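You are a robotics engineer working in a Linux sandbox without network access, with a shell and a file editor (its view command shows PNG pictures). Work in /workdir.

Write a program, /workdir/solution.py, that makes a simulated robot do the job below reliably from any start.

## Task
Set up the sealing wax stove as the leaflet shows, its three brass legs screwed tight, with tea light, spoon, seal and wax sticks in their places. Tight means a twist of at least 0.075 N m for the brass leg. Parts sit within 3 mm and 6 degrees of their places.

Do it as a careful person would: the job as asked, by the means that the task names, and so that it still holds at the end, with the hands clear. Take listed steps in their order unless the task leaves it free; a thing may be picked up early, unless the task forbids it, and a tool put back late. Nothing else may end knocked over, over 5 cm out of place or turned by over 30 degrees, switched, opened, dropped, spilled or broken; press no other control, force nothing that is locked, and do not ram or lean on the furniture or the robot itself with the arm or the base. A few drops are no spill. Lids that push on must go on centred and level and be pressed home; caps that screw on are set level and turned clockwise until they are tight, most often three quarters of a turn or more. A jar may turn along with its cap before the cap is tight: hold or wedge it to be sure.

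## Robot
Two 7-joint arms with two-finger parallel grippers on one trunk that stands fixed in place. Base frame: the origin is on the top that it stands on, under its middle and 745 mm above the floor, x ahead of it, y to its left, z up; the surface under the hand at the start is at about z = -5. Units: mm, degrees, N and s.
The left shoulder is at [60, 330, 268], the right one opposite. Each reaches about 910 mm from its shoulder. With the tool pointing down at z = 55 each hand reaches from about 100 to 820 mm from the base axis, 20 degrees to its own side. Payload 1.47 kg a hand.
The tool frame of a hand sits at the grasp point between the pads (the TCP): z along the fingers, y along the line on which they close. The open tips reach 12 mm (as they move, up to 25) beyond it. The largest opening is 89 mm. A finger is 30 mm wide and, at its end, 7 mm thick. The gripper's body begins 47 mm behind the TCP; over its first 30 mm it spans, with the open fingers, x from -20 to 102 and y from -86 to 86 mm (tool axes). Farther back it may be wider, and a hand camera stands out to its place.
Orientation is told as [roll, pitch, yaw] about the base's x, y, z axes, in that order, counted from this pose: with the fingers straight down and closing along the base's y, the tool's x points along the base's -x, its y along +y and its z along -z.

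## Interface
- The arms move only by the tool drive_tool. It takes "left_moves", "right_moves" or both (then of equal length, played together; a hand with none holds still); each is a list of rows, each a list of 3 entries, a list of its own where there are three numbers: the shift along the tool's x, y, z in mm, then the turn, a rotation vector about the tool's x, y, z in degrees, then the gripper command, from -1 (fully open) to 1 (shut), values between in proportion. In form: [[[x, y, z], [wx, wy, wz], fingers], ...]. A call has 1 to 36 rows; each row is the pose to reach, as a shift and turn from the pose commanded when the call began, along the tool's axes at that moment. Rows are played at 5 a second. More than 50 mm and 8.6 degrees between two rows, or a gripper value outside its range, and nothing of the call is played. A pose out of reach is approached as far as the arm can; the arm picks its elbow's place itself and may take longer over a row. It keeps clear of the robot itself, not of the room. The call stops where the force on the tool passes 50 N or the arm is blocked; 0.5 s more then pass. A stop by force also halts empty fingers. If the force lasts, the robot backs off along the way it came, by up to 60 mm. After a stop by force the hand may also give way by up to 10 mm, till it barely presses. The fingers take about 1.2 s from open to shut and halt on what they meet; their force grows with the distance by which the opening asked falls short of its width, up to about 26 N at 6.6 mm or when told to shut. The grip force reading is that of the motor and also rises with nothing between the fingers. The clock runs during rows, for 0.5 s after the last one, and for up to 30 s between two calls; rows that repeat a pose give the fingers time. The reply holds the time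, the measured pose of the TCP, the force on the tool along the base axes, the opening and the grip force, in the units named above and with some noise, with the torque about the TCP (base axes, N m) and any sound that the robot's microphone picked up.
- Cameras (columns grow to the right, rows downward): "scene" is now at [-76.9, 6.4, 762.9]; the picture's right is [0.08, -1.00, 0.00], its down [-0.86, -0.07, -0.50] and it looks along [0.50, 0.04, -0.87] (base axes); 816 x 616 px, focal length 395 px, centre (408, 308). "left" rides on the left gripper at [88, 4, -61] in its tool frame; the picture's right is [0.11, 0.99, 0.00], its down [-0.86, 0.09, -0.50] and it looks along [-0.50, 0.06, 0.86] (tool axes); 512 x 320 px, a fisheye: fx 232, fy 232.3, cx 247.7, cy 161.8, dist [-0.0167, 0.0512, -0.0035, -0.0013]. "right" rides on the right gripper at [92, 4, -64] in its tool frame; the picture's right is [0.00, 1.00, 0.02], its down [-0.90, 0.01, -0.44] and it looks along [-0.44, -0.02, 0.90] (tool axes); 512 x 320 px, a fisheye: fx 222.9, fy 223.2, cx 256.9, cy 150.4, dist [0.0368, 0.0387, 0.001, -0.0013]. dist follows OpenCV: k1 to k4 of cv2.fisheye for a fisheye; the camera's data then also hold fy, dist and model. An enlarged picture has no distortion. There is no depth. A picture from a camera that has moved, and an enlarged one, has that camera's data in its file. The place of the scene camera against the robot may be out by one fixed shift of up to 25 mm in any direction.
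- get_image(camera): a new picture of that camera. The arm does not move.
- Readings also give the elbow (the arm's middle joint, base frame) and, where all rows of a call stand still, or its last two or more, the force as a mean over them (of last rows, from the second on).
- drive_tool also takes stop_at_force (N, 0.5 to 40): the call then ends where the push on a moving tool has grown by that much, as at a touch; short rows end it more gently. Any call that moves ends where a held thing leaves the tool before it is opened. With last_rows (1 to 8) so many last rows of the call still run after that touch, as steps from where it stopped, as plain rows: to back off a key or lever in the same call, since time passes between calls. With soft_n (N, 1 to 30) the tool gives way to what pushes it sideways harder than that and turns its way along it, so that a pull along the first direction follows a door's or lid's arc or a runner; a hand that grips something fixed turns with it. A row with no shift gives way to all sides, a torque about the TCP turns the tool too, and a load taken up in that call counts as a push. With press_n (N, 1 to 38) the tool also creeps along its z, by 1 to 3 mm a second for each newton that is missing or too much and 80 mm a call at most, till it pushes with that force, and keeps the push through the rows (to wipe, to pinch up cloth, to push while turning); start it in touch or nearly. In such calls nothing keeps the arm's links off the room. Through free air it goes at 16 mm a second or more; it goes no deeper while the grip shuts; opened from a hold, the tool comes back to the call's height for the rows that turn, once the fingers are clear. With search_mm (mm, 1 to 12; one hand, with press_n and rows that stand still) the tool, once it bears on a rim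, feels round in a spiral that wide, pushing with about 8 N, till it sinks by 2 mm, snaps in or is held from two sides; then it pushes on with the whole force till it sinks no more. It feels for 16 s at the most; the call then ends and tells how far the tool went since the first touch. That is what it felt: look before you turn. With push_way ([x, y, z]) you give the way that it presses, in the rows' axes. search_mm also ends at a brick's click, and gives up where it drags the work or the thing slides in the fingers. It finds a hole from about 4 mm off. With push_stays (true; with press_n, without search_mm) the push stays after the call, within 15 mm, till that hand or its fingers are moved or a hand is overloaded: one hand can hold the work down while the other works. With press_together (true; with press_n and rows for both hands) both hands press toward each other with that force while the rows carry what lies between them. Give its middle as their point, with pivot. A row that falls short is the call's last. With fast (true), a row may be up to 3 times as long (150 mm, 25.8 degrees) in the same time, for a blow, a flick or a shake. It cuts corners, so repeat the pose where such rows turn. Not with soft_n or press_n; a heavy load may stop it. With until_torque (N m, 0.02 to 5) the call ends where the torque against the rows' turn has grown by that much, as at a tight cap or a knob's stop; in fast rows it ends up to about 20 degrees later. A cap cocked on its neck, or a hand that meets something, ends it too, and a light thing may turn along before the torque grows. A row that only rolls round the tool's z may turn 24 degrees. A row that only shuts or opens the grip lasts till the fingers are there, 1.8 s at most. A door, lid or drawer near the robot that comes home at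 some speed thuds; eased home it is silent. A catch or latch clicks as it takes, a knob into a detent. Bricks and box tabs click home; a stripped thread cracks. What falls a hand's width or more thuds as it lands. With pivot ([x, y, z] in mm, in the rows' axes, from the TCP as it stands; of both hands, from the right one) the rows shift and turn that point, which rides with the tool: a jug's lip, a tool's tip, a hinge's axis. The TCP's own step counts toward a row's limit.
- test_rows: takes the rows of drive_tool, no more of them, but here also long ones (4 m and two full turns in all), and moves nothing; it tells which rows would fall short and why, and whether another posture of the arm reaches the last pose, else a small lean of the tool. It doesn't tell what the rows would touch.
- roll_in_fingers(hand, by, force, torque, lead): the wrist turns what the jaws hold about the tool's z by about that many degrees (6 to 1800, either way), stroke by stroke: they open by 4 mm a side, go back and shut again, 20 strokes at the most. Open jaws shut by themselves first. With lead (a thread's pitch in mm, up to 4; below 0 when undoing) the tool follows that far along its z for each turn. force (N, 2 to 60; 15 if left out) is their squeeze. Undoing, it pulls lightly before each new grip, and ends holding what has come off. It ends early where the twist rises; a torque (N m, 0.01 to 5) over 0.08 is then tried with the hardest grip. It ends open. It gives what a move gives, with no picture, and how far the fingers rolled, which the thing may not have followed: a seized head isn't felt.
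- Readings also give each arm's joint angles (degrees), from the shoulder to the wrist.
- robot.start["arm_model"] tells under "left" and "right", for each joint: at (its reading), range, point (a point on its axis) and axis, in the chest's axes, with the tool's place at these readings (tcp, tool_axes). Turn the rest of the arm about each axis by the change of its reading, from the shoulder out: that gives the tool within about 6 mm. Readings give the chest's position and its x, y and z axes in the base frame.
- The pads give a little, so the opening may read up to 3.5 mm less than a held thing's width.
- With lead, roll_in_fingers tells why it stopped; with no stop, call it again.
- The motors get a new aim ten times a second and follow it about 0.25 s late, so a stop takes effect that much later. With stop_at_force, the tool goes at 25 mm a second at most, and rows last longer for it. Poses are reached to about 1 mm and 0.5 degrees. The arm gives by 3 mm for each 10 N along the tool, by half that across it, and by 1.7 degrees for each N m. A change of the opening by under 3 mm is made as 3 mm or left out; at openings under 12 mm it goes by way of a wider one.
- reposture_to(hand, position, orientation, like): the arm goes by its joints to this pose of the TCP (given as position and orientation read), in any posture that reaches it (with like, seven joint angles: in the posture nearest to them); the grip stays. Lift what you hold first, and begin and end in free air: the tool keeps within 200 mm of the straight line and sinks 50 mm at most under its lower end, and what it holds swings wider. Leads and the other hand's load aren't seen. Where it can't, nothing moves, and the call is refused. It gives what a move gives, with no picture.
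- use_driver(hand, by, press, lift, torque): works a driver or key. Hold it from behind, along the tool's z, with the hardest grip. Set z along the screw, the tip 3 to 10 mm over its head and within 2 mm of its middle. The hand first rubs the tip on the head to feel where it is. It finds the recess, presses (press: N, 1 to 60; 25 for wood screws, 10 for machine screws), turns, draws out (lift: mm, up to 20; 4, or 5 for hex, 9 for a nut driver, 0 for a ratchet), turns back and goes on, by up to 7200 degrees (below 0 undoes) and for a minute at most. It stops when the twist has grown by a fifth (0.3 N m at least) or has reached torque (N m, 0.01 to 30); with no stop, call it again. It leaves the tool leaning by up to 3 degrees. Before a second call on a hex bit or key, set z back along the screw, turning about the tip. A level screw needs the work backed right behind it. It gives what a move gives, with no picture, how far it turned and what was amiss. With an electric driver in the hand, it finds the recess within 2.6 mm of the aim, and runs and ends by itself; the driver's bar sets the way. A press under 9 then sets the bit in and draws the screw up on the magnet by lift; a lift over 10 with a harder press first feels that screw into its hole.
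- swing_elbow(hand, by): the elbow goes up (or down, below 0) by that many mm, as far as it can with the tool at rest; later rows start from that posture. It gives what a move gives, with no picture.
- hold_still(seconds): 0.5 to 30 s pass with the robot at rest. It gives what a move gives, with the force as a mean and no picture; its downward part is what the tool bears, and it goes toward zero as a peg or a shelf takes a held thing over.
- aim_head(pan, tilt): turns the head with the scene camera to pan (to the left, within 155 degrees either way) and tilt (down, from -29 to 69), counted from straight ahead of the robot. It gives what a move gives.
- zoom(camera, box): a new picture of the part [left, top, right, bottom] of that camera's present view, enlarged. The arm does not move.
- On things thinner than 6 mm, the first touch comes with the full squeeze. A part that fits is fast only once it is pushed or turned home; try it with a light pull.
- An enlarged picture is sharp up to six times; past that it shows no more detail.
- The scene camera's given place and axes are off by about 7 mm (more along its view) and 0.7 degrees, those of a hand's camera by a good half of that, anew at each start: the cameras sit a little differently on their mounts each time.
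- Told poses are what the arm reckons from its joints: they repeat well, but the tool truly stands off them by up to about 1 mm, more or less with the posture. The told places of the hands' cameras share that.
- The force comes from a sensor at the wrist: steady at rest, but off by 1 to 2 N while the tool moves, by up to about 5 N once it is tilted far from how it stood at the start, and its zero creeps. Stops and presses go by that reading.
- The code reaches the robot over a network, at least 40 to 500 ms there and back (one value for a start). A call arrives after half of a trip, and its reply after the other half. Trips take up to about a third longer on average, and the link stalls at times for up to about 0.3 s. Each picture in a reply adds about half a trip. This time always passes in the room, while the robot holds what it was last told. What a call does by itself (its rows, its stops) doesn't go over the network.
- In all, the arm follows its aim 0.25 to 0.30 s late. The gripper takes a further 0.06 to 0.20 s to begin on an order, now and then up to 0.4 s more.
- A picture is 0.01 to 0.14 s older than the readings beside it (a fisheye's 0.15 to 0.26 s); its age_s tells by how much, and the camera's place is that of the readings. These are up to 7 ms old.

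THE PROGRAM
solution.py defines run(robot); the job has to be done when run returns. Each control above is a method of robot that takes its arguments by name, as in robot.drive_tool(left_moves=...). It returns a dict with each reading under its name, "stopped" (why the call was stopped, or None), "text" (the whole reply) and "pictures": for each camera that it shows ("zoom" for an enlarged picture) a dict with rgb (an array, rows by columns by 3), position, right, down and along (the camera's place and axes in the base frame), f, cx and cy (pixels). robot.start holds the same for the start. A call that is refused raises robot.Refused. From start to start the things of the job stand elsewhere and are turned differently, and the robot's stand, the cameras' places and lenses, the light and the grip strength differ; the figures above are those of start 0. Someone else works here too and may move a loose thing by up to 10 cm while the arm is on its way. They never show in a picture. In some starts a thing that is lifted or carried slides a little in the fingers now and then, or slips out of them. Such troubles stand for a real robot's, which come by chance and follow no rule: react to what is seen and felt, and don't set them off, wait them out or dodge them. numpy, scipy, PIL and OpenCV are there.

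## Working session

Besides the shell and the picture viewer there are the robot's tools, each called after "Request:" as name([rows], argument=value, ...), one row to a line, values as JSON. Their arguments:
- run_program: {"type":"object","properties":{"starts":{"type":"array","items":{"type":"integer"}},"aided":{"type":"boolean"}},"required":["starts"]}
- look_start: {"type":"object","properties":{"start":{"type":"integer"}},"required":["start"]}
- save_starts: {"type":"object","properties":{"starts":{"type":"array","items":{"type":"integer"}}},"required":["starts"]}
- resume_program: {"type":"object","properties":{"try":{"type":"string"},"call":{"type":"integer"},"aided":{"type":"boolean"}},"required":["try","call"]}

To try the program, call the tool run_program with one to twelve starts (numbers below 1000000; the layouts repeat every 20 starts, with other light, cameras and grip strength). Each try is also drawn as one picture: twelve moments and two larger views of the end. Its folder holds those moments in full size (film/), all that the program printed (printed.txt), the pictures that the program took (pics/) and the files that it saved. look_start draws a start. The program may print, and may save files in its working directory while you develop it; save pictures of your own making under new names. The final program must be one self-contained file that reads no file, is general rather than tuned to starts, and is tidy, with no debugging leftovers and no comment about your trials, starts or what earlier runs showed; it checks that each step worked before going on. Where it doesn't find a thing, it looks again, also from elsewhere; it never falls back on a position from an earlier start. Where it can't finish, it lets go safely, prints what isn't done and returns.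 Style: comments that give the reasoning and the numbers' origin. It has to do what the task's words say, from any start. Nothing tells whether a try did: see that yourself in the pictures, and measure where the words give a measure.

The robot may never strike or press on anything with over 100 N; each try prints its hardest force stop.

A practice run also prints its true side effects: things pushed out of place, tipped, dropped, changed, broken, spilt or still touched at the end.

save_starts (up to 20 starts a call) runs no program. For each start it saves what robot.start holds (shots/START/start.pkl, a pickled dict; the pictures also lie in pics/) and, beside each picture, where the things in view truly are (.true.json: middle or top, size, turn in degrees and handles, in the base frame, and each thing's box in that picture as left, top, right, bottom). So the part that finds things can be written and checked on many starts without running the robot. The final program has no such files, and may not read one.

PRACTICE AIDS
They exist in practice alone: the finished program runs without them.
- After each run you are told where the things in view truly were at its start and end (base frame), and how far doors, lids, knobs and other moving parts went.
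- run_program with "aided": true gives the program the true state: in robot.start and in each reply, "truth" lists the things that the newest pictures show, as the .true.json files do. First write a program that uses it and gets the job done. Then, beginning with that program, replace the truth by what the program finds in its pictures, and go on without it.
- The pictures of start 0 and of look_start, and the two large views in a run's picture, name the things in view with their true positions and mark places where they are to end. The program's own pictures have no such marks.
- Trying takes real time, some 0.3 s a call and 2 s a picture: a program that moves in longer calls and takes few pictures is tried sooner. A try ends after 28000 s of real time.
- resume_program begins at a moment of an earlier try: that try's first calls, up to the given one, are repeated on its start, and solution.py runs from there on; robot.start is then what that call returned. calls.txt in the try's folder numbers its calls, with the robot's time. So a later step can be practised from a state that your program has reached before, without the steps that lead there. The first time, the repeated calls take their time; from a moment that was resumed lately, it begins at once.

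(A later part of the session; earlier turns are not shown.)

```bash
cd /workdir && cat src/arm.py
```

```text
# The gripper's command against the opening that it gives.
OPENINGS, COMMANDS = [0, 7.9, 12.8, 22.0, 44.8, 66.8, WIDE], [1, 0.8, 0.7, 0.5, 0, -0.5, -1]


class Arm:
    """One arm: what it was last told, how much room it has, and moves that keep it clear of everything known."""

    def __init__(self, bench, hand):
        self.bench, self.hand = bench, hand
        self.chain = Chain(bench.robot.start, hand)
        self.aim = self.measured()
        self.asked = WIDE  # the opening last asked for
        self.held, self.grip = None, None  # the thing in the fingers and its pose in the tool frame
        self.camera = Camera(hand, bench.robot.start["pictures"][hand])
        self.bracket = inv(self.aim) @ camera_pose(self.camera.lens)  # the camera's told pose in the tool frame

    def read(self, name):
        return np.array(self.bench.readings[f"{self.hand}_{name}"], float)

    def measured(self):
        return pose(self.read("position"), axes_of(self.read("orientation")))

    @property
    def q(self):
        return self.read("joint angles")

    @property
    def opening(self):
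        return float(self.read("grip_width"))

    @property
    def other(self):
        return next(arm for arm in self.bench.arms if arm is not self)

    def spare_roll(self):
        """How many degrees the wrist can still roll clockwise, seen along the fingers."""
        return self.chain.high[6] - 8 - self.q[6] * np.sign(self.chain.axis[6] @ self.chain.tool[:3, 2])

    def shape(self):
        """The hand and its load as spheres in the tool frame."""
        load = [carried(self.grip, self.held.spheres())] if self.held else []
        return np.concatenate([hand_spheres(self.opening)] + load)

    def spheres(self, laden=True):
        shape = self.shape() if laden else hand_spheres(self.opening)
        return np.r_[arm_spheres(self.chain, self.q), carried(self.measured(), shape)]

    def spheres_aside(self):
        """Where the arm is while the other one works: at rest, unless it holds something."""
        if self.held:
            return self.spheres()
        return np.r_[arm_spheres(self.chain, REST), carried(self.chain.forward(REST), hand_spheres(WIDE))]

    def own_room(self, q, shape, other):
        """In postures q, the room from wrist and hand to the own shoulder, and from this arm to the other."""
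        links = np.concatenate([arm_spheres(self.chain, q), carried(self.chain.forward(q), shape[shape[:, 3] > 6])], 1)
        ends = np.cumsum([len(spheres) for spheres in LINK_SPHERES.values()])
        return np.minimum(sphere_gap(links[:, ends[3]:], links[:, :ends[1]]), sphere_gap(links[:, ends[0]:], other))

    def link_room(self, q, shape, solids, other):
        """The room that the links have to spare in postures q."""
        return np.min([gaps(arm_spheres(self.chain, q, 1), solids).min(1) - LINK_MARGIN,
                       self.own_room(q, shape, other) - OWN_MARGIN + self.bench.whim / 3,
                       trunk_room(self.chain.forward(q)) - 2 + self.bench.whim / 10], 0)

    def follow(self, now, poses, shape, solids, other):
        """(least room, largest jump, end) from each of the postures now, as drive_tool takes it through the poses.

        drive_tool moves the joints as little as it can.
        """
        room, jump = self.link_room(now, shape, solids, other), np.zeros(len(now))
        for target in poses:
            options = self.chain.postures(target, 3.0, 5.0)
            if not len(options):
                return room - np.inf, jump, now
            before, now = now, nearest(now, options)
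            jump = np.maximum(jump, np.linalg.norm(now - before, axis=1))
            room = np.minimum(room, self.link_room(now, shape, solids, other))
        return room, jump, now

    def posture_for(self, way, shape, solids):
        """(cost, q): the best posture at a way's first pose from which the arm can run through the others, or None."""
        start = self.chain.postures(way[0], 10.0, 8.0)
        start = start[(np.abs(start[:, [1, 2, 4, 5]]) < [65, 100, 130, 130]).all(1)]  # no contortions
        if not self.bench.whim:
            # Hard to get into: a backward shoulder or wrist, and a twisted wrist on a fully folded elbow.
            start = start[(start[:, 0] > -80) & (start[:, 5] > 8) & ((start[:, 3] < 161) | (np.abs(start[:, 4]) < 35))]
        if not len(start):
            return None
        room, jump, end = self.follow(start, way[1:], shape, solids, self.other.spheres_aside())
        # Elbow up and neither straight nor folded, wrist untwisted and not straight (singular), and room to spare.
        cost = (np.abs(start[:, 2]) + 0.4 * np.abs(start[:, 4]) + 3 * np.clip(20 - end[:, 5], 0, 25)
                + 3 * np.maximum(0, 50 - end[:, 3]) + np.maximum(0, np.abs(start[:, 0] - 40) - 70)
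                + 8 * np.maximum(0, start[:, 3] - 155) + 4 * np.maximum(0, 15 - room) + jump)
        cost[(room < 0) | (jump > 60)] = np.inf
        return (cost.min(), start[cost.argmin()]) if np.isfinite(cost.min()) else None

    def travel(self, goal, way):
        """Go through free air to the first pose of a way, in the posture goal or another that serves the way."""
        for _ in range(5):
            route = Route(self, goal)
            if route.take(way[0]):
                strayed = np.abs(arm_spheres(self.chain, self.q, 2) - arm_spheres(self.chain, goal, 2)).max()
                room = self.follow(self.q[None], way[1:], route.shape, route.solids, route.other)[0]
                if strayed < LINK_MARGIN / 2 or room[0] > -LINK_MARGIN / 2:
                    return
            note("replan", self.q, goal)  # DEV
        raise Trouble(f"the {self.hand} arm does not keep to its way")

    def rest(self):
        """Make way for the other arm and for the scene camera."""
        goal = np.r_[REST[:6], np.clip(self.q[6], -150, 150)]
        if not self.held and np.abs(self.q - goal)[:6].max() > 8:
            self.travel(goal, [self.chain.forward(goal)])

    def move(self, name, target, **arguments):
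        """One call that moves the arm to a target, or with None to wherever the call ends."""
        reply = self.bench.call(name, **arguments)
        cut_short = target is None or reply["stopped"] or "out of reach" in reply["text"]
        self.aim = self.measured() if cut_short else target
        if self.held and self.opening < self.asked + 3:
            self.slipped()
        return reply

    def slipped(self):
        """The fingers have closed further than the held part lets them: it has fallen, or hangs by a thin end."""
        thing, tool = self.held, self.measured()
        self.bench.call("hold_still", seconds=2)
        if self.opening > 3 and self.read("gripper_force") > 10:
            slide = apply(self.grip, thing.points)[:, 2].min() - tip_reach(self.opening) + 7  # a leg's pin is 9 mm long
            self.grip, self.asked = shifted(self.grip, -slide * Z), 0
        else:
            self.held, thing.lost_at = None, apply(tool @ self.grip, thing.middle)
        raise Slip(f"the {thing.name} slipped")

    def wait(self, seconds):
        self.move("hold_still", self.aim, seconds=seconds)

    def drive(self, target=None, opening=None, step=15.0, turn=6.0, settle=1, **options):
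        """Move straight to the target, by at most step mm and turn degrees a row, and stay for settle rows."""
        target = self.aim if target is None else target
        self.asked = self.asked if opening is None else opening
        change = inv(self.aim) @ target
        shift, spin = change[:3, 3], rotvec(change[:3, :3])
        n = int(np.clip(np.ceil(max(np.linalg.norm(shift) / step, np.linalg.norm(spin) / turn)), 1, 36 - settle))
        parts = np.minimum(np.arange(1, n + settle + 1) / n, 1)
        return self.play([self.aim @ pose(shift * k, from_rotvec(spin * k)) for k in parts], **options)

    def approach(self, above, near):
        """From above down to near, or back again if something is in the way."""
        if self.touch(near, 8) or np.linalg.norm((self.measured() - near)[:3, 3]) > 3:
            self.drive(above)
            raise Trouble(f"the {self.hand} hand's way down is blocked")

    def withdraw(self, near, above):
        """Slowly out from between things, then on up, even if the load slips on the way."""
        try:
            self.drive(near, step=5)
        finally:
            self.drive(above)

    def settle_at(self, target):
        """Move to a target in free air. After a press the robot's own aim is not known; it shows in what is left."""
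        for _ in range(2):
            if self.touch(target, 4):
                raise Trouble(f"the {self.hand} hand met something")
            left = inv(target) @ self.measured()
            if np.linalg.norm(left[:3, 3]) < 1.2 and np.linalg.norm(rotvec(left[:3, :3])) < 0.8:
                break
            self.aim = self.measured()

    def touch(self, target, step=1.5):
        """Move gently toward the target; gives whether something stopped the hand on the way.

        The force reading wavers by a newton or two on the move, so a stop counts only if it comes twice in one place.
        """
        for _ in range(6):
            before = self.measured()
            if not self.drive(target, step=step, stop_at_force=5)["stopped"]:
                return False
            if np.linalg.norm((self.measured() - before)[:3, 3]) < 0.5:
                break
            step = min(step, 2)
        return True

    def play(self, poses, **options):
        """One drive_tool call with a row for each pose."""
        changes = inv(self.aim) @ np.array(poses)
        command = float(np.interp(self.asked, OPENINGS, COMMANDS))
        rows = [[t[:3, 3].tolist(), rotvec(t[:3, :3]).tolist(), command] for t in changes]
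        return self.move("drive_tool", None if "press_n" in options else poses[-1],
                         **{f"{self.hand}_moves": rows}, **options)
```

```bash
cd /workdir && sed -n 1,270p src/job.py
```

```text
def leeway(bench, thing, ways, width):
    """For each way of the hand, (cost, opening): the widest opening round this width that leaves room to spare."""
    ways = np.reshape(ways, (-1, 3, 4, 4))
    ways = np.concatenate([ways, (ways[:, 1:] + ways[:, :-1]) / 2], 1)
    others = [solid for solid in bench.solids(thing) if solid not in bench.floors]
    costs, openings = np.full(len(ways), np.inf), np.zeros(len(ways))
    open_cases = np.arange(len(ways))
    for play, price in ((16, 0), (8, 5), (4.5, 14)):
        if len(open_cases):
            opening = min(width + play, WIDE)
            shape = np.r_[hand_spheres(opening), hand_spheres(width)]
            shape[shape[:, 3] > 12, 3] += 3  # the gripper's body is known less well than its fingers
            spheres = carried(ways[open_cases], shape)
            room, floor = gaps(spheres, others, 8.0).min((1, 2)), gaps(spheres, bench.floors, 2.0).min((1, 2))
            enough = np.minimum(room - 0.8, floor - 0.5) > -bench.whim / 25  # after setbacks, a brush is worth the try
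            cost = np.where(enough, price + 0.8 * (8 - room) ** 2 + 80 * np.maximum(0.5 - floor, 0), np.inf)
            better = cost < costs[open_cases]
            costs[open_cases[better]], openings[open_cases[better]] = cost[better], opening
            open_cases = open_cases[(cost > 5) & (np.minimum(room, floor) > -7)]
    return zip(costs, openings)


def ways_to(tool, width, top):
    """The ways (above, near, tool) to a hold on a part whose top is so high; at near, the tips just clear it."""
    up = unit(Z - tool[:3, 1] * tool[2, 1])  # out between the pads
    rise = max(top - apply(tool, [(x, 0, tip_reach(width)) for x in (-16, 16)])[:, 2].min() + 5, 18)
    slant = 0.25 * up - tool[:3, 2]  # nearly along the fingers, which get closer to the trunk low down than higher up
    for out in [up] + [slant] * int(tool[2, 2] > -0.85 and trunk_room(tool) < 15):
        near = shifted(tool, out * rise / (out @ up))
        yield [shifted(near, 25 * Z - 40 * tool[:3, 2]), near, tool]


def picks(bench, thing):
    """(cost, way, grip, width, opening, fit for seating) for each hold that the hand has room for, the best first."""
    if not thing.upright:
        thing.pose = alike(thing, thing.pose, pose(axes=np.array([Z, np.cross(thing.pose[:3, 2], Z), 0 * Z]).T))
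    top = apply(thing.pose, thing.points)[:, 2].max()
    found = []
    for cost, hold, width, seats in thing.holds():
        tools = [tool for tool in thing.pose @ np.array(thing.turns()) @ hold
                 if tool[2, 2] < -0.42 and abs(tool[2, 1]) < 0.53]
        ways = [way for tool in tools for way in ways_to(tool, width, top)
                if trunk_room(np.array(way)).min() > 2 - bench.whim / 10]
        for way, (price, opening) in zip(ways, leeway(bench, thing, ways, width)):
            if price < np.inf:
                price += 50 * abs(way[2][2, 1]) + 12 * max(0, 3 - trunk_room(np.array(way)).min())
                price += sum(45 * np.exp(-(((way[1] - miss) / [0.5, 0.5, 0.5, 30]) ** 2).sum()) for miss in thing.misses)
                found.append((cost + price, way, inv(hold), width, opening, seats))
    return bench.ranked(found)


def seat_goals(thing):
    return [(0, thing.seat @ turn) for turn in thing.turns()]


def spot_goals(bench, thing, axes):
    """(cost, pose) for setting a part down with these axes, at any turn, on bare and roomy places of the mat."""
    rest = shifted(thing.resting(axes), -axes @ thing.middle * [1, 1, 0])
    spots = bench.on_board(list(product(range(-280, 281, 35), range(-100, 141, 30), [-22])))
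    others = [solid for solid in bench.solids(thing) if solid not in bench.floors[:2]]
    room = gaps(as_spheres(spots + 8 * Z), others, 90.0)
    room -= np.hypot(*apply(rest, thing.points)[:, :2].T).max()
    cost = 0.05 * np.linalg.norm(spots - thing.seat[:3, 3], axis=1) + 0.4 * np.maximum(0, 55 - room)
    chosen = []
    for i in np.argsort(cost):
        if len(chosen) < 6 and all(np.linalg.norm(spots[i] - spots[j]) > 60 for j in chosen):
            chosen.append(i)
    goals = []
    for i, turn in product(chosen, rot(Z, range(0, 360, 20))):
        at = shifted(pose(axes=turn) @ rest, spots[i])
        if gaps(carried(at, thing.spheres()), others).min() > 14:
            # To stand up one that lies, the hand leans over its top end: that should point sideways and into free room.
            free = gaps(as_spheres(at[:3, 3] + np.outer((130, 220), at[:3, 2] + 0.35 * Z)), others + TRUNK, 110.0).min()
            goals.append((cost[i] + 15 * abs(at[0, 2]) + 0.4 * (110 - free), at))
    return goals


def placing(bench, arm, thing, grip, width, goals, seating):
    """(cost, q, arm, way, goal, opening) for the best of the goals that the arm can bring the part to, or None."""
    near = 10 + thing.entry * seating
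    above = max(near + 25, 90 + (bench.base.pose - thing.seat)[2, 3]) if seating else 55  # 90 clears the fork
    ways = [[shifted(goal @ inv(grip), Z * up) for up in (above, near, 0)] for _, goal in goals]
    scene_eye, options = camera_pose(bench.camera.lens)[:3, 3], []
    for (cost, goal), way, (price, opening) in zip(goals, ways, leeway(bench, thing, ways, width)):
        if price < np.inf:
            # The scene camera should see the part in the hand too, and from another side than the hand's camera.
            points = apply(way[1] @ grip, thing.points[::7])
            seen = in_sight(scene_eye, points, carried(way[1], hand_spheres(width))).mean()
            along = unit(scene_eye - points[0]) @ unit((way[1] @ arm.bracket)[:3, 3] - points[0])
            lean = np.degrees(np.arccos(np.clip(-way[1][2, 2], -1, 1)))  # a level hand needs a long way round
            cost += price + 30 * (1 - seen) + 40 * max(0, along - 0.5) + max(0, lean - 47)
            options.append((cost, arm, way, goal, opening))
    if seating and type(thing) is Leg and len(options) < len(goals):
        return None  # the hand has to turn right round there
    return bench.cheapest(options, np.r_[hand_spheres(width), carried(grip, thing.spheres())], bench.solids(thing))


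def plan(bench, thing, holds, goals, seating):
    """(cost, q, arm, way, grip, width, opening) for the best pick from which a goal can be reached, or None."""
    solids, placings, blocked, found, limit = bench.solids(), {}, set(), [], np.inf
    for cost, way, grip, width, opening, seats in holds:
        if len(found) > 40 or cost > limit:
            break
        for arm in bench.arms if seats or not seating else []:
            # Holds that differ only by a turn about the vertical place alike; those that only shift reach alike.
            kind = (arm, width, *np.round((goals[0][1] @ inv(grip))[2], 2), round(np.linalg.norm(grip[:3, 3])),
                    round(grip[0, 3]))
            bearing = (arm, *np.round(way[2][:3, :3], 2).flat)
            if bearing in blocked or not placings.get(kind, True):
                continue
            posture = arm.posture_for(way, hand_spheres(opening), solids)
            if not posture:
                blocked.add(bearing)
                continue
            if kind not in placings:
                placings[kind] = placing(bench, arm, thing, grip, width, goals, seating)
            if placings[kind]:
                stretch = 0.04 * np.linalg.norm(thing.centre - arm.chain.point[0])
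                found.append((cost + 0.2 * posture[0] + placings[kind][0] + stretch, posture[1], arm, way, grip,
                              width, opening))
                limit = min(limit, cost + 25)
    return min(found, key=first, default=None)


def last_look(bench, thing, arm):
    """How far the part lies from where the hand expects it. At this distance the arm's own error drops out."""
    view, solids = bench.look(arm, thing.centre, thing.radius + 20), bench.solids(thing)
    at = fit(thing, [view], thing.pose, (3, 3, 0.01, 0.01, 0.01, 0.3), solids)
    shift, across = apply(at - thing.pose, thing.middle), arm.aim[:3, 1]
    judge(bench, "near", thing, [view], at, rating_of(thing, [view], at, solids))  # DEV
    if not thing.upright:  # the camera may look along it, and only the way across it matters
        shift = across * (shift @ across)
    if rating_of(thing, [view], at, solids) < 0.21 or np.linalg.norm(shift) > 3.5:  # a bare place rates about 0.1
        raise Trouble(f"the {thing.name} is no longer where it was")
    return shift


def close_on(arm, thing, width, opening):
    """Grip a part. A stick that is taken askew wedges in its holder, so the jaws turn the way that it twists them."""
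    for _ in range(4):
        zero = arm.read("torque")[2]
        # Far enough under its width for the full squeeze, yet not shut, as the tips go deeper on their way.
        arm.drive(opening=max(width - 11, 0))
        torque = arm.read("torque")[2] - zero
        askew = abs(torque) > 0.025  # N m, twice the sensor's noise
        if -4.5 < arm.opening - width < (0.7 if askew else 3):
            return
        arm.drive(opening=opening)
        if not askew:
            break
        arm.drive(pose(thing.centre, rot(Z, 8 * np.sign(torque))) @ shifted(arm.aim, -thing.centre))
    raise Trouble(f"the fingers missed the {thing.name}")


def pick(bench, thing, q, arm, way, grip, width, opening):
    above, near, tool = way
    note("pick", thing.name, arm.hand, tool[:3, 3], orientation_of(tool[:3, :3]), "open", opening, "q", q)  # DEV
    thing.misses.append(near)  # until it has worked
    arm.other.rest()
    arm.drive(opening=opening)
    arm.travel(q, way)
    arm.approach(above, near)
    try:
        shift = last_look(bench, thing, arm)
        for aside in np.outer((0, 1.2, -1.2), tool[:3, 1]):  # the ring leaves the jaws less than a millimetre of room
            arm.settle_at(shifted(near, shift + aside))
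            arm.touch(shifted(tool, shift + aside), 2.5)
            if np.linalg.norm((arm.measured() - tool)[:3, 3] - shift - aside) < 2.5:
                break
            arm.drive(shifted(near, shift + aside), step=5)
        else:
            raise Trouble(f"the fingers met something beside the {thing.name}")
        close_on(arm, thing, width, opening)
        clasp = arm.aim
        arm.held, arm.grip, thing.pose = thing, grip, None
        arm.nominal = grip  # DEV
        if type(thing) is Leg and tool[2, 2] < -0.99 and apart(thing, tool @ grip, thing.seat)[0] < 5:
            screw(arm, thing)  # it is on its stud already, and its thread may have taken
        elif arm.touch(shifted(clasp, (near - tool)[:3, 3]), 5):  # a part that jams in its holder would lift the board
            arm.touch(clasp)
            arm.held, thing.pose = None, tool @ grip
            arm.drive(opening=opening)
            raise Trouble(f"the {thing.name} is stuck")
        thing.misses = []
    finally:
        arm.withdraw(shifted(arm.aim, (near - tool)[:3, 3] * (near - arm.aim)[2, 3] / (near - tool)[2, 3]), above)


def sighting(bench, eye, arm, seating):
    """A view of the held part; over the base it is shifted to fit the base itself. Gives the shift too."""
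    thing, at = arm.held, arm.measured() @ arm.grip
    view = bench.look(eye, apply(at, thing.middle / 2), thing.radius + 35)
    stray = np.zeros(3)
    if seating:
        thing.pose, base = at, bench.base
        stray = (base.pose - fit(base, [view], base.pose, (1, 1, 0.01, 0.001, 0.001, 0.001), bench.solids(),
                                 (2.5, 1.5, 1)))[:3, 3]
        thing.pose, view.told = None, shifted(view.told, stray)
    return view, stray


def in_fingers(thing, views, tool, grip, opening, solids):
    """(rating, pose) of a held part if it has kept its place in the fingers, and the same if it has slid."""
    at = tool @ grip
    # It slides and turns in the plane of the pads.
    shifts = np.array(list(product(np.arange(-12, 12.1, 1.5), [0], np.arange(-12, 15.1, 1.5)))) @ tool[:3, :3].T
    pads, tried = tool @ pose((0, 0, tip_reach(opening) - 6 - thing.swivel)), []
    for pitch, roll in product(range(-24, 25, 6), range(-thing.swivel, thing.swivel + 1, 4)):
        turned = pads @ pose(axes=from_rotvec([roll, pitch, 0])) @ inv(pads) @ at
        ratings = sum(rate(thing, view, turned, shifts, 1.5, solids) for view in views)
        tried.append((ratings.max(), shifted(turned, shifts[ratings.argmax()])))
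    starts = [at] + [start for _, start in sorted(tried, key=first)[-2:]]
    spread = (5, 0.4 + thing.swivel / 4, 5, 1 + thing.swivel / 2, 8, 3)
    return (best_fit(thing, views, [at], (0.7, 0.3, 0.4, 0.2, 0.3, 0.5), solids, tool[:3, :3]),
            best_fit(thing, views, starts, spread, solids, tool[:3, :3]))


def weigh_up(bench, arm, seating):
    """Correct arm.grip by what the cameras show; gives how far the arm truly stands from its told place."""
    thing, solids = arm.held, bench.solids()
    own, stray = sighting(bench, arm, arm, seating)
    views, tool = [own, sighting(bench, None, arm, seating)[0]], shifted(arm.measured(), stray)
    if seating:
        with suppress(Trouble):  # the other hand sees best how it leans between the pads, where it has room to look
            points = apply(tool @ arm.grip, thing.points[thing.points[:, 2] < 10][::5])
            bench.hover(points, distance=250, arms=[arm.other], abeam=tool[:3, 1])
            views.append(sighting(bench, arm.other, arm, seating)[0])
        arm.other.rest()
    kept, slid = in_fingers(thing, views, tool, arm.grip, arm.opening, solids)
    own_gain = rating_of(thing, [own], slid[1], solids) / rating_of(thing, [own], kept[1], solids)
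    rating, at = slid if slid[0] > 1.1 * kept[0] and own_gain > 1.12 else kept
    judge(bench, "held", arm.held, views, at, rating)  # DEV
    change = inv(tool) @ at @ inv(arm.grip)  # DEV
    note("grip change", apply(inv(tool) @ at - arm.grip, thing.middle), rotvec(change[:3, :3]), "kept %.2f slid %.2f own %.2f" % (kept[0], slid[0], own_gain))  # DEV
    arm.grip = inv(tool) @ at
    return stray


def line_up(bench, arm, goal, height, seating):
    """Bring the held part to a height straight over the goal; gives the tool's told pose with the part at the goal."""
    thing = arm.held
    for _ in range(4):
        stray = weigh_up(bench, arm, seating)
        now = arm.measured() @ arm.grip
        wanted = shifted(alike(thing, goal, now), -stray)
        tool = wanted @ inv(arm.grip)
        off, turned = apart(thing, shifted(wanted, height * Z), now)
        note("line up", off, turned)  # DEV
        if turned > 25:
            raise Trouble(f"the {thing.name} has turned too far in the fingers")
        arm.settle_at(shifted(tool, height * Z))
        if off < 2 and turned < 2:
            break
    return tool


def put(bench, arm, width, goals, seating):
    """Carry the held part to the best of the goals, lower it until it bears, and let go."""
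    thing = arm.held
    choice = placing(bench, arm, thing, arm.grip, width, goals, seating)
    if not choice:
        raise Trouble(f"no room to set the {thing.name} down")
    _, q, _, way, goal, opening = choice
    above, near, tool = way
    note("put", thing.name, seating, tool[:3, 3], orientation_of(tool[:3, :3]), "open", opening, "q", q)  # DEV
    height = (near - tool)[2, 3]
    arm.other.rest()
    arm.travel(q, way)
```

```bash
cd /workdir && sed -n 270,503p src/job.py; cat exp/hooks.py
```

```text
    arm.travel(q, way)
    arm.approach(above, near)
    try:
        if seating:
            insert(bench, arm, goal, height)
        else:
            tool = line_up(bench, arm, goal, height, False)
            arm.touch(shifted(tool, -10 * Z))
            note("short of mat", (arm.measured() - tool)[2, 3])  # DEV
            if (arm.measured() - tool)[2, 3] > 6:
                raise Trouble(f"something lies where the {thing.name} was to go")
        if seating and type(thing) is Leg:
            screw(arm, thing)
        arm.held, thing.pose = None, goal
        arm.drive(opening=opening)
    finally:
        rise = max((above - arm.aim)[2, 3], height + 15)
        arm.withdraw(shifted(arm.aim, (height + 15) * Z), shifted(arm.aim, rise * Z))


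def insert(bench, arm, goal, height):
    """Lower the held part into its seat; where it lands on the rim, feel round for the way in."""
    thing = arm.held
    proud = 5 if type(thing) is Leg else 2.3  # a leg sinks only to the start of its thread, 3.3 mm above its seat
    for _ in range(3):
        tool = line_up(bench, arm, goal, height, True)
        arm.touch(shifted(tool, -2.5 * Z))
        note("short of seat", arm.measured()[2, 3] - tool[2, 3])  # DEV
        if (arm.measured() - tool)[2, 3] > proud:
            arm.drive(settle=2, press_n=6, search_mm=2.5, push_way=(-arm.aim[2, :3]).tolist())
            note("short of seat after search", arm.measured()[2, 3] - tool[2, 3])  # DEV
        if (arm.measured() - tool)[2, 3] <= proud:
            return
        arm.drive(shifted(tool, height * Z), step=4)
    raise Trouble(f"the {thing.name} does not go into its seat")


TIGHT = 0.1  # N m: the 0.075 that the task asks for, and the wrist sensor's noise


def twist(arm, leg):
    """Turn a leg on with the full grip until the pads slip on it; gives the twist that it stood."""
    arm.drive(opening=leg.width + 8)
    if arm.spare_roll() < 60:
        arm.drive(arm.aim @ pose(axes=rot(Z, -60)), turn=20)
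    arm.wait(2)
    zero, twists = arm.read("torque")[2], []
    arm.drive(opening=0)
    for _ in range(7):
        arm.drive(arm.aim @ pose(axes=rot(Z, 7)), turn=3.5, settle=0)
        twists.append(arm.read("torque")[2] - zero)
    arm.drive(opening=leg.width + 8)
    note("twist", np.array(twists), np.mean(twists[2:]))  # DEV
    return np.mean(twists[2:])


def screw(arm, leg):
    """Screw tight the leg that the hand has just set on its stud; its thread is about three turns long."""
    # A quarter turn about the stud lets the thread take before the fingers let go to centre themselves.
    stud, start = pose((arm.measured() @ arm.grip)[:3, 3]), arm.aim
    arm.play([stud @ pose(-Z * turn / 360, rot(Z, -turn)) @ inv(stud) @ start
              for turn in np.linspace(0, np.clip(arm.spare_roll(), 1, 90), 16)[1:]], until_torque=0.12)
    arm.held, leg.pose = None, leg.seat
    arm.drive(opening=leg.width + 10)
    hold = next(leg.holds())[1]
    arm.settle_at(alike(leg, stud, arm.aim @ inv(hold)) @ hold)
    rolled = 0
    for _ in range(3):  # a call rolls for a minute, about 1000 degrees; the pitch is a millimetre
        reply = arm.move("roll_in_fingers", None, hand=arm.hand, by=1800, lead=leg.scale, torque=TIGHT)
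        rolled += reply["fingers rolled"]
        if reply["stopped"]:
            if rolled < 500:  # stiff so early, it sits cocked on its stud
                break
            if twist(arm, leg) > 0.85 * TIGHT or "torque asked" in reply["stopped"]:
                leg.done = True
                return
    arm.move("roll_in_fingers", None, hand=arm.hand, by=-min(rolled + 360, 1800), lead=-leg.scale)
    arm.drive(opening=leg.width - 11)
    if arm.opening > leg.width - 4:
        arm.held, arm.grip, leg.pose = leg, inv(hold), None
    raise Trouble(f"the {leg.name} does not screw tight")


def is_seated(bench, thing):
    """Whether close views from several sides show the part in its place, well within the 3 mm and 6 degrees asked."""
    bench.check_base()
    solids, views = bench.solids(thing), []
    upper = apply(thing.seat, thing.points[thing.points[:, 2] > thing.middle[2]][::9])
    starts = [thing.seat, shifted(thing.seat, 0.7 * thing.entry * Z)]
    for _ in range(4):
        views.append(bench.look(bench.hover(upper, views, but=thing), thing.centre, thing.radius + 35))
        if len(views) > 1:
            rating, at = best_fit(thing, views, starts, (2, 2, 3, 3, 3, 4), solids)
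            judge(bench, "seated", thing, views, at, rating)  # DEV
            note("seated?", apply(at - thing.seat, thing.middle), apart(thing, at, thing.seat)[1])  # DEV
            at = thing.verified(views, at, solids) if rating > 0.33 else None  # seated, it rates about 0.5
            if at is not None and np.less(apart(thing, at, thing.seat), (2.5, 5)).all():
                return True
    return False


REGRIP = 70  # what one more pick and place is worth, in the costs of awkward holds and postures


def move(bench, thing, due):
    """Move a part into its seat, if that is due, or else to a roomy spot on the mat, as upright as the hand manages.

    Two easy moves are better than a cramped one. Gives whether a hand had room for any.
    """
    # It is never laid down, and from a roomy spot it is moved only to bring it nearer to upright.
    stands = [axes for axes in thing.stands if axes[2, 2] - thing.pose[2, 2] > (0.3 if thing.parked else -0.9)]
    holds, choices = picks(bench, thing), []
    for detours, axes in enumerate([None] * int(due and thing.upright) + stands):
        if all(cost > REGRIP * detours + 50 for cost, *_ in choices):  # hardly any move costs under 50
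            goals = seat_goals(thing) if axes is None else spot_goals(bench, thing, axes)
            choice = plan(bench, thing, holds, goals, axes is None) if goals else None
            note("choice", detours, choice and choice[0])  # DEV
            if choice:
                choices.append((choice[0] + REGRIP * detours, goals, axes is None, *choice[1:]))
    if choices:
        _, goals, seating, q, arm, way, grip, width, opening = min(choices, key=first)
        pick(bench, thing, q, arm, way, grip, width, opening)
        if arm.held:
            put(bench, arm, width, goals, seating)
        thing.parked_at = None if seating else thing.centre
        thing.done = thing.done or seating and is_seated(bench, thing)
    return bool(choices)


def advance(bench, thing):
    """One pick and place that brings a part nearer to its seat, or that takes a neighbour out of its way."""
    bench.check_base()
    bench.check_others(thing)
    bench.locate(thing)
    if move(bench, thing, True):
        return
    for other in bench.neighbours(thing, thing.seat if thing.parked else thing.pose):
        if not other.parked and (thing.upright or not thing.parked):  # one that was laid badly is just laid anew
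            bench.locate(other)
            if move(bench, other, False):
                return
    thing.parked_at = None
    raise Trouble(f"no hand can bring the {thing.name} to its seat")


def clear_hands(bench):
    """Set down whatever a hand still holds: on a bare spot if it gets there, else gently right below."""
    for arm, attempt in product(bench.arms, range(5)):
        thing = arm.held
        with suppress(Trouble):
            if thing and attempt < 4:
                bench.whim = 20 * attempt
                bench.check_base()
                bench.check_others(thing)
                weigh_up(bench, arm, False)
                goals = [(cost + 60 * i, at) for i, axes in enumerate(thing.stands)
                         for cost, at in spot_goals(bench, thing, axes)]
                put(bench, arm, arm.opening, goals, False)
            elif thing:
                start = arm.aim
                arm.touch(shifted(start, -start[2, 3] * Z), 4)
                arm.held, thing.lost_at = None, arm.aim[:3, 3]
                arm.drive(opening=min(arm.opening + 8, WIDE))
                arm.drive(start)
    with suppress(Trouble):
        bench.rest()


def seat_all(bench, things):
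    """Seat parts among which the order is free; one that gives trouble waits for the others."""
    for _ in range(24 * len(things)):
        thing = min((thing for thing in things if not thing.done), key=lambda thing: thing.setbacks, default=None)
        if thing is None:
            return
        if thing.setbacks > 9:
            break
        try:
            bench.whim = min(20 * thing.setbacks, 60)
            advance(bench, thing)
        except Trouble as trouble:
            print(f"Setback: {trouble}.")
            note("TROUBLE", trouble)  # DEV
            thing.setbacks += not isinstance(trouble, Slip)  # a slip says nothing against the way chosen
            clear_hands(bench)
    raise Trouble(f"the {things[0].name} cannot be seated")


def still_seated(bench, thing):
    """A quick look by the scene camera, and close ones only if that leaves doubt."""
    view = bench.look(None, thing.centre, 110)
    rating = rating_of(thing, [view], thing.seat, bench.solids(thing), 1.2)
    judge(bench, "still", thing, [view], thing.seat, rating)  # DEV
    return rating > thing.sure or is_seated(bench, thing)


def set_up_stove(bench):
    for pan in (0, 20, -20, None):
        try:
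            bench.set_up()
            break
        except Trouble as trouble:
            if pan is None:
                raise
            print(f"Setback: {trouble}.")
            note("TROUBLE", trouble)  # DEV
            bench.whim += 20
            bench.turn_head(pan)
    things = bench.things
    for _ in range(3):
        for step in (things[:3], things[3:4], things[4:5], things[5:6], things[6:7], things[7:]):  # as in the leaflet
            seat_all(bench, step)
        bench.rest()
        bench.check_base()
        # Later work can only have disturbed what lies open; the spoon vouches for the ring that it rests on.
        for thing in things[5:]:
            thing.done = still_seated(bench, thing)
        if all(thing.done for thing in things):
            break


def run(robot):
    bench = Bench(robot)
    try:
        set_up_stove(bench)
    except Trouble as trouble:
        print(f"Giving up: {trouble}.")
        note("GIVING UP", trouble)  # DEV
    except Exception:  # DEV
        note("CRASH", traceback.format_exc()); print("CRASH"); STATE["limit"] = 10**9  # DEV
    finish(bench)  # DEV
    if bench.fixed:
        clear_hands(bench)
    left = [thing.name for thing in bench.things if not thing.done] if bench.things else ["all parts"]
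    print(f"Not in place: {', '.join(left)}." if left else "The stove is set up.")


import pickle,time,traceback
np.set_printoptions(precision=2,suppress=True,linewidth=220)
LOG=open('log.txt','w'); SHOTS=[]; KEEP=[]; STATE=dict(n=0,limit=1700,truth={},t0=time.process_time())
def note(*a): print('#%d'%STATE['n'],*['%.2f'%v if isinstance(v,float) else v for v in a],file=LOG,flush=True)
def trace(b,name,kw,r):
    STATE['n']+=1
    if STATE['n']>STATE['limit']: raise RuntimeError('call limit')
    if r.get('truth') and name=='zoom': STATE['truth']=r['truth']+[t for t in STATE['truth'] if t['name'] not in {u['name'] for u in r['truth']}]
    h=kw.get('hand') or ('left' if 'left_moves' in kw else 'right' if 'right_moves' in kw else None)
    extra=[l.split('; the commanded')[0].replace('the force on the tool changed by as much as was asked','touch')[:110] for l in r['text'].split('\n') if not l.startswith(('left_','right_','chest','head pan','time_s','stops so far')) and 'joints allow' not in l]
    if h and 'time_s' in r:
        print('   ',STATE['n'],name[:5],h[0],r['time_s'],r[h+'_position'],r[h+'_orientation'],'F',r[h+'_force'],r[h+'_torque'],'w',r[h+'_grip_width'],r[h+'_gripper_force'],'q7',r[h+'_joint angles'][6],'dq %.0f'%np.abs(np.array(r[h+'_joint angles'])-kw['like']).max() if 'like' in kw else '',extra or '','S' if r['stopped'] else '',file=LOG,flush=True)
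    elif name=='hold_still' and any('ound' in l or 'heard' in l for l in extra): print('   ',STATE['n'],extra,file=LOG,flush=True)
def judge(b,tag,t,views,at,rating):
    c=apply(at,Z*8*t.scale if isinstance(t,TeaLight) else t.middle)
    T=[u for u in STATE['truth'] if t.name.split()[0] in u['name'] and t.name.split()[-1] in u['name']]
    e=min(T,key=lambda u:np.linalg.norm(c-u['centre'])) if T else None
    note(f'[{len(SHOTS)}]',tag,t.name,float(rating),c.round(1),'tilt %.1f'%np.degrees(np.arccos(np.clip(at[2,2],-1,1))),*(('err',(c-e['centre']).round(1),'tt',e['tilt']) if e else ()))
    if tag=='held' and e:
        a=next(a for a in b.arms if a.held); m=Z*8*t.scale if isinstance(t,TeaLight) else t.middle
        note('true slide',(apply(inv(a.measured()),e['centre'])-apply(a.nominal,m)).round(1),'tilt',e['tilt'],'nominal %.1f'%np.degrees(np.arccos(np.clip((a.measured()@a.nominal)[2,2],-1,1))))
    row=[]; solids=b.solids(t)
    for v in views:
        p,_,_=outline(t,v,at,110); p=apply(at,p); ok=v.sees(p,solids); px=v.project(p); w=300
        m=(px.min(0)+px.max(0))/2; k=w/2/(np.ptp(px,axis=0).max()*.8)
        im=cv2.warpAffine((255*(v.rgb[:,:,::-1]/255)**.7).astype('u1'),np.array([[k,0,w/2-k*m[0]],[0,k,w/2-k*m[1]]]),(w,w),flags=cv2.INTER_CUBIC)
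        for q,o in zip((px-m)*k+w/2,ok): cv2.circle(im,(int(round(q[0])),int(round(q[1]))),1,(255,255,0) if o else (255,0,255),-1)
        cv2.putText(im,f'{len(SHOTS)} {tag} {rating:.2f}',(3,14),0,.5,(0,255,255)); row.append(cv2.imencode('.jpg',im)[1])
    SHOTS.append((tag+' '+t.name,row))
    KEEP.append(dict(tag=tag,i=b.things.index(t),at=at,poses=[u.pose for u in b.things],done=[u.done for u in b.things],base=b.base.pose,s=t.scale,truth=e,grips=[a.grip for a in b.arms],readings={k:v for k,v in b.readings.items() if k.startswith(('left_','right_'))},
        views=[dict(png=cv2.imencode('.jpg',v.rgb,[1,98,cv2.IMWRITE_JPEG_SAMPLING_FACTOR,cv2.IMWRITE_JPEG_SAMPLING_FACTOR_444])[1],told=v.told,f=v.f,centre=v.centre,arms=v.arms.astype('f4'),cam=(v.camera.name,v.camera.mount,v.camera.white)) for v in views if tag!='found']))
def finish(b):
    note('END',[t.done for t in b.things],'cpu',time.process_time()-STATE['t0'])
    pickle.dump(SHOTS,open('shots.pkl','wb')); pickle.dump(KEEP,open('keep.pkl','wb'))
```

```bash
cd /workdir && cat src/bench.py
```

```text
BENCH_EDGE = list(product((-450, -150, 150, 450), [-380]))  # in the board's frame: the strip behind the robot's feet


class Bench:
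    """The robot at its bench: what it knows of the things there, and how it looks for them."""

    def __init__(self, robot):
        self.robot, self.readings = robot, dict(robot.start)
        self.arms = [Arm(self, "left"), Arm(self, "right")]
        self.camera = Camera("scene", robot.start["pictures"]["scene"])
        self.things, self.fixed = [], []
        self.rng = np.random.default_rng(0)
        self.whim = 0.0  # chance added to the costs of all choices after a setback, so that they do not just repeat

    def call(self, name, **arguments):
        try:
            reply = getattr(self.robot, name)(**arguments)
        except self.robot.Refused as refusal:
            note("REFUSED", name, refusal)  # DEV
            raise Refusal(str(refusal)) from None
        self.readings.update(reply)
        trace(self, name, arguments, reply)  # DEV
        return reply

    def lay_out(self, frame, scale):
        self.base, self.board = Base("base", scale), Board("board", scale)
        self.base.pose = self.board.pose = frame
        self.move_base(np.eye(4))

    def move_base(self, by):
        """Take note that the base has moved, with the seats and all that sits in them."""
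        self.base.pose = by @ self.base.pose
        board, base = self.board.solids(), self.base.solids()
        self.floors = [board[0], board[-1], base[0]]
        self.fixed = MAST + FEET + walls(pose(self.on_board((0, 20, -22)), self.board.pose[:3, :3])) + board + base
        for thing in self.things:
            thing.seat = by @ thing.seat
            thing.pose = thing.seat if thing.done else thing.pose

    def on_board(self, points):
        """Points of the board's frame, at the kit's scale, in the robot's."""
        return apply(self.board.pose, np.multiply(points, self.board.scale))

    def solids(self, but=None):
        """All that the hand must keep off. Until the parts are known, that is a layer as tall as the tallest."""
        if not self.things:
            return self.fixed + [Solid(self.base.pose, (-600, -400, -40), (600, 200, 60))]
        return self.fixed + [solid for thing in self.known(but) for solid in thing.solids()]

    def known(self, but=None):
        return [thing for thing in self.things if thing.pose is not None and thing is not but]

    def neighbours(self, thing, at):
        """The loose parts that a hand and its camera may meet at a part in a pose, the nearest first."""
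        spheres = carried(at, thing.spheres())
        others = [(gaps(spheres, other.solids(), 200.0).min(), other) for other in self.known(thing) if not other.done]
        return [other for gap, other in sorted(others, key=first) if gap < 160]

    def ranked(self, options):
        """The options (cost, ...) from the cheapest on."""
        return sorted([(cost + self.whim * self.rng.random(), *more) for cost, *more in options], key=first)

    def cheapest(self, options, shape, solids):
        """(cost, q, arm, way, ...) for the best option (cost, arm, way, ...) that its arm has a posture for, or None."""
        found = []
        for cost, arm, way, *more in self.ranked(options)[:150]:
            if len(found) > 7 or found and cost > min(map(first, found)) - 2:
                break
            posture = arm.posture_for(way, arm.shape() if shape is None else shape, solids)
            if posture:
                found.append((cost + 0.2 * posture[0], posture[1], arm, way, *more))
        return min(found, key=first, default=None)

    def look(self, arm, centre, radius):
        """An enlarged view of a ball, by an arm's camera or, with None, by the scene camera."""
        if arm:
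            arm.wait(0.5)  # a picture is up to a quarter second older than the readings
        camera = arm.camera if arm else self.camera
        told = arm.measured() @ arm.bracket if arm else camera_pose(camera.lens)
        reply = self.call("zoom", camera=camera.name, box=camera.box(told, centre, radius))
        return View(reply["pictures"]["zoom"], camera, np.concatenate([each.spheres(False) for each in self.arms]))

    def rest(self):
        """Both arms out of the way; where one blocks the other's way, the other goes first."""
        left, right = self.arms
        try:
            right.rest()
        except Trouble:
            left.rest()
            right.rest()
        left.rest()

    def hover(self, points, unlike=(), distance=205, arms=None, but=None, abeam=0 * Z):
        """Bring a hand's camera to where it sees the points, from another side than the views in unlike."""
        centre, solids, blinds = points.mean(0), self.solids(), self.solids(but)
        options = []
        for arm in arms or self.arms:
            shape, now, other = arm.shape(), arm.measured(), arm.other.spheres(False)[:None if arm.other.held else 0]
            away = unit((centre - arm.chain.point[0]) * [1, 1, 0])
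            for yaw, farther, lean in product(range(0, 360, 30), (0, 60, 130), (0, -18, 18)):
                axes = rot(Z, yaw) @ DOWN @ rot(Y, lean - 38 * abeam.any())
                eye = centre - axes @ arm.bracket[:3, 2] * (distance + farther)
                tool = pose(eye - axes @ arm.bracket[:3, 3], axes)
                if gaps(carried(tool, shape), solids).min() < TRAVEL_MARGIN:
                    continue
                cost = (0.15 * farther + 0.6 * abs(lean) + 0.05 * (centre - arm.chain.point[0]) @ away
                        + 0.02 * np.linalg.norm((tool - now)[:3, 3]) + 2 * np.linalg.norm((tool - now)[:3, :3])
                        - 200 * abs(unit(eye - centre) @ abeam)
                        + 80 * (1 - in_sight(eye, points, other, blinds).mean())
                        + sum(250 * max(0, unit(eye - centre) @ unit(view.eye - centre) - 0.75) for view in unlike))
                options.append((cost, arm, [tool]))
        choice = self.cheapest(options, None, solids)
        if not choice:
            raise Trouble("no hand can look there")
        _, q, arm, way = choice
        arm.other.rest()
        arm.travel(q, way)
        return arm

    def set_up(self):
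        """Find the base, calibrate the three cameras on it, and find the parts."""
        self.things, view = [], View(self.camera.lens, self.camera)
        self.lay_out(spot_base(view, rough_base(view)), USUAL_SCALE)
        self.rest()
        scene = [self.look(None, self.on_board((0, 0, 0)), radius) for radius in (330, 150)]
        self.lay_out(spot_base(scene[0], rough_base(scene[0])), USUAL_SCALE)
        views = []
        for arm in self.arms:
            arm.camera.mount = np.eye(4)
            # Over both ends of the base, or a camera's twist could not be told from the base's.
            for x, distance in ((-70, 205), (70, 205), (0, 270), (0, 205)):
                own = [view for view in views if view.camera is arm.camera]
                self.hover(self.on_board([(x, 0, 0)]), own, distance, [arm])
                views.append(self.look(arm, self.on_board((0, 0, 0)), 135))
        self.lay_out(*calibrate(views, scene, self.base.pose))
        note("calib", self.base.pose[:3, 3], self.base.scale)  # DEV
        self.things = unpack(self.base)
        self.survey()
        top = np.mean([self.feel_base(arm) for arm in self.arms])
        self.lay_out(*calibrate(views, scene, self.base.pose, top))
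        note("calib", self.base.pose[:3, 3], self.base.scale)  # DEV
        self.things = unpack(self.base)
        self.survey()
        self.sweep()

    def turn_head(self, pan):
        self.call("aim_head", pan=pan, tilt=60)  # the board lies about 60 degrees down from the head
        self.camera = Camera("scene", self.call("get_image", camera="scene")["pictures"]["scene"])

    def feel_base(self, arm):
        """The height of the base's top, by a light touch of the finger tips on a bare corner of it."""
        opening, solids = 14.0, self.solids()
        shape, options = hand_spheres(opening), []
        for place, yaw in product(((-80, -34, 0), (-80, 34, 0), (5, -34, 0), (5, 34, 0)), (0, 180)):
            tool = pose(self.on_board(place) + Z * tip_reach(opening), self.base.pose[:3, :3] @ rot(Z, yaw) @ DOWN)
            room = gaps(carried(shifted(tool, 12 * Z), shape), solids).min()
            options += [(40 - 3 * room, arm, [shifted(tool, 95 * Z), tool])] * int(room > 4)
        choice = self.cheapest(options, shape, solids)
        if not choice:
            raise Trouble("no room to touch the base")
        _, q, _, (above, tool) = choice
        arm.other.rest()
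        arm.travel(q, [above, tool])
        arm.drive(opening=opening)
        arm.drive(shifted(tool, 13 * Z), step=10)
        if not arm.touch(shifted(tool, -12 * Z)):
            raise Trouble("the base is not where it was seen")
        top = arm.measured()[2, 3] - tip_reach(arm.opening)
        note("felt", arm.hand, top)  # DEV
        arm.drive(above)
        arm.drive(opening=WIDE)
        return top

    def lost(self):
        return [thing for thing in self.things if thing.pose is None and all(a.held is not thing for a in self.arms)]

    def taken(self, thing, view, at):
        """Whether what shows at this pose is some other, known part."""
        middle = view.project(apply(at, thing.middle)).tolist()
        for other in self.known(thing):
            if {material for material, _ in other.pieces} & {thing.pieces[0][0]}:
                hull = cv2.convexHull(view.project(apply(other.pose, other.points)).astype(np.float32))
                if cv2.pointPolygonTest(hull, middle, False) > 0:
                    return True
        return False

    def pick_out(self, views):
        """Give each lost part its best pose in these views, the clearest sightings first."""
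        kinds = {thing.name: thing for thing in self.lost()}.values()
        sightings = [(rating - kind.sure, kind.name, view, at) for kind in kinds for view in views
                     for rating, at in search(kind, view, self.floors, self.solids(), 3 if type(kind) is Leg else 1)]
        for margin, name, view, at in sorted(sightings, key=first, reverse=True):
            thing = next((thing for thing in self.lost() if thing.name == name), None)
            if thing and margin > 0.05 and not self.taken(thing, view, at):
                if all(np.linalg.norm(apply(at, thing.middle) - place) > 12 for place in thing.not_at):
                    thing.pose = at
                    judge(self, "found", thing, [view], at, margin + thing.sure)  # DEV

    def survey(self):
        """Look for the lost parts with the scene camera: on and near the board, then over the rest of the bench."""
        self.rest()
        for places in (product((-310, 0, 310), (-170, 70)), [*product((-540, 520), (-170, 70)), *BENCH_EDGE]):
            if self.lost():
                self.pick_out([self.look(None, self.on_board((x, y, 0)), 155) for x, y in places])

    def sweep(self):
        """Look for parts that are still lost with the hands' cameras.

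        The likeliest places come first: hidden from the scene camera, and near the board or where a part went missing.
        """
        points = self.on_board(list(product(range(-640, 561, 40), range(-420, 241, 40), [-15])))
        spheres = np.concatenate([arm.spheres() for arm in self.arms])
        hidden = ~in_sight(camera_pose(self.camera.lens)[:3, 3], points, spheres + [0, 0, 0, 15], self.solids())
        odds = np.exp(-np.maximum(self.floors[0].distance(points), 0) / 70)
        for place in [thing.lost_at for thing in self.lost() if thing.lost_at is not None]:
            odds += 3 * np.exp(-np.linalg.norm((points - place)[:, :2], axis=1) / 110)
        odds *= (0.15 + hidden) * (odds > 0.05)
        close = np.linalg.norm(points[:, None] - points, axis=-1) < 100
        for _ in range(24):
            if not self.lost() or not odds.any():
                break
            best = ((close @ odds) * (odds > 0)).argmax()
            try:
                view = self.look(self.hover(points[close[best] & (odds > 0)], distance=290), points[best], 150)
                odds[view.sees(points, self.solids()) & view.inside(view.project(points), 70)] = 0
                self.pick_out([view])
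            except Trouble:
                odds[close[best]] *= 0.3
            odds[best] = 0

    def seek_perched(self, thing):
        """Look from three sides where a part went missing, in case it has fallen onto the stove or another part."""
        centre, views = np.r_[thing.lost_at[:2], self.floors[0].top + 50], []
        for _ in range(3):
            views.append(self.look(self.hover(np.array([centre + 30 * Z]), views, 240), centre, 120))
        places = centre + np.mgrid[-112:113:4, -112:113:4, -56:57:4].reshape(3, -1).T
        rating, at = self.measure(thing, views, search_perched(thing, views, places, self.solids()))
        judge(self, "perched", thing, views, at, rating)  # DEV
        if rating > 0.8 * thing.sure:
            thing.pose = at

    def check_base(self):
        """Follow the base, which only stands on the mat: screwing the legs walks it by a millimetre or two."""
        base, solids = self.base, self.solids()
        view = self.look(None, base.pose[:3, 3], 150)
        at = fit(base, [view], base.pose, (5, 5, 0.001, 0.001, 0.001, 2), solids, (6, 4, 2.5, 1.5, 1))
        if rating_of(base, [view], at, solids) < 0.3:  # hidden, or pushed a long way
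            self.rest()
            view = self.look(None, base.pose[:3, 3], 230)
            solids = [solid for solid in solids if solid.distance(base.pose[:3, 3]) > 110]
            at = fit(base, [view], seek_base(base, view, base.pose, 30), (5, 5, 0.001, 0.001, 0.001, 2), solids)
        note("base", (at - self.board.pose)[:3, 3], rating_of(base, [view], at, solids))  # DEV
        if rating_of(base, [view], at, solids) > max(0.3, rating_of(base, [view], base.pose, solids)):
            self.move_base(at @ inv(base.pose))

    def check_others(self, but):
        """Notice from one scene picture whether any other loose part has left its place, and find it again."""
        view = self.look(None, self.on_board((0, -40, 0)), 330)
        for thing in self.known(but):
            solids = self.solids(thing)
            if not thing.done and view.sees(carried(thing.pose, thing.spheres())[:, :3], solids).mean() > 0.8:
                if rating_of(thing, [view], thing.pose, solids, 3) < 0.6 * thing.sure:
                    note("gone", thing.name)  # DEV
                    thing.lost_at, thing.pose = thing.centre, None
                    self.survey()

    def measure(self, thing, views, found):
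        """The best (rating, pose) that stands a closer check, of those found and those on a floor in these views."""
        solids = self.solids(thing)
        found = found + [triangulate(thing, order, at, self.floors, solids) for order in (views, views[::-1])
                         for _, at in search(thing, order[0], self.floors, solids, 1, thing.vague_rests)]
        for rating, at in sorted(found, key=first, reverse=True):
            if rating_of(thing, views[1:], at, solids) > 0.7 * thing.sure and not self.taken(thing, views[1], at):
                at = thing.verified(views, at, solids)
                if at is not None:
                    return rating, at
        return 0, thing.seat

    def locate(self, thing):
        """Measure a part's pose, and its neighbours', from two close views."""
        for _ in range(5):
            if thing.pose is None:
                self.survey()
                if thing.pose is None and thing.lost_at is not None:
                    self.seek_perched(thing)
                self.sweep()
            if thing.pose is None:
                thing.not_at = []
                raise Trouble(f"the {thing.name} is nowhere to be seen")
            points, views = carried(thing.pose, thing.spheres())[:, :3], []
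            for _ in range(2):
                arm = self.hover(points, views, but=thing)
                views.append(self.look(arm, thing.centre, thing.radius + 45))
            unmoved = triangulate(thing, views, thing.pose, self.floors, self.solids(thing))
            rating, at = self.measure(thing, views, [unmoved])
            judge(self, "locate", thing, views, at, rating)  # DEV
            if rating < thing.sure:
                thing.not_at.append(thing.centre)
                thing.lost_at, thing.pose = thing.centre if thing.lost_at is None else thing.lost_at, None
                self.pick_out([self.look(arm, points.mean(0), 150)])
                continue
            moved, thing.pose = apart(thing, at, thing.pose)[0], at
            if moved > 35:  # it lies at the border of these views
                continue
            for other in self.neighbours(thing, at):
                if np.linalg.norm(other.centre - thing.centre) < thing.radius + 40:  # within these views
                    rating, at = triangulate(other, views, other.pose, self.floors, self.solids(other))
                    if rating > other.sure and not self.taken(other, views[1], at):
                        other.pose = at
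            thing.lost_at, thing.not_at = None, []
            return
        raise Trouble(f"the {thing.name} does not show clearly")


def unpack(base):
    """The parts in the leaflet's order, each with its seat on the base."""
    s = base.scale
    kit = [(Leg("brass leg", s), STOVE_PLACE + place) for place in LEG_PLACES] + [
        (TeaLight("tea light", s), STOVE_PLACE - 8 * Z),
        (Ring("stove ring", s), STOVE_PLACE + 45 * Z),  # on the legs' shoulders
        (Spoon("spoon", s), STOVE_PLACE + 44 * Z),  # its flange on the ring, its handle in the fork
        (Seal("seal", s), SEAL_PLACE - Seal.entry * Z),
        (Stick("red", s), STICK_PLACES[0] - Stick.entry * Z),
        (Stick("blue", s), STICK_PLACES[1] - Stick.entry * Z),
    ]
    for thing, place in kit:
        thing.seat = base.pose @ pose(place * s)
    return [thing for thing, _ in kit]
```

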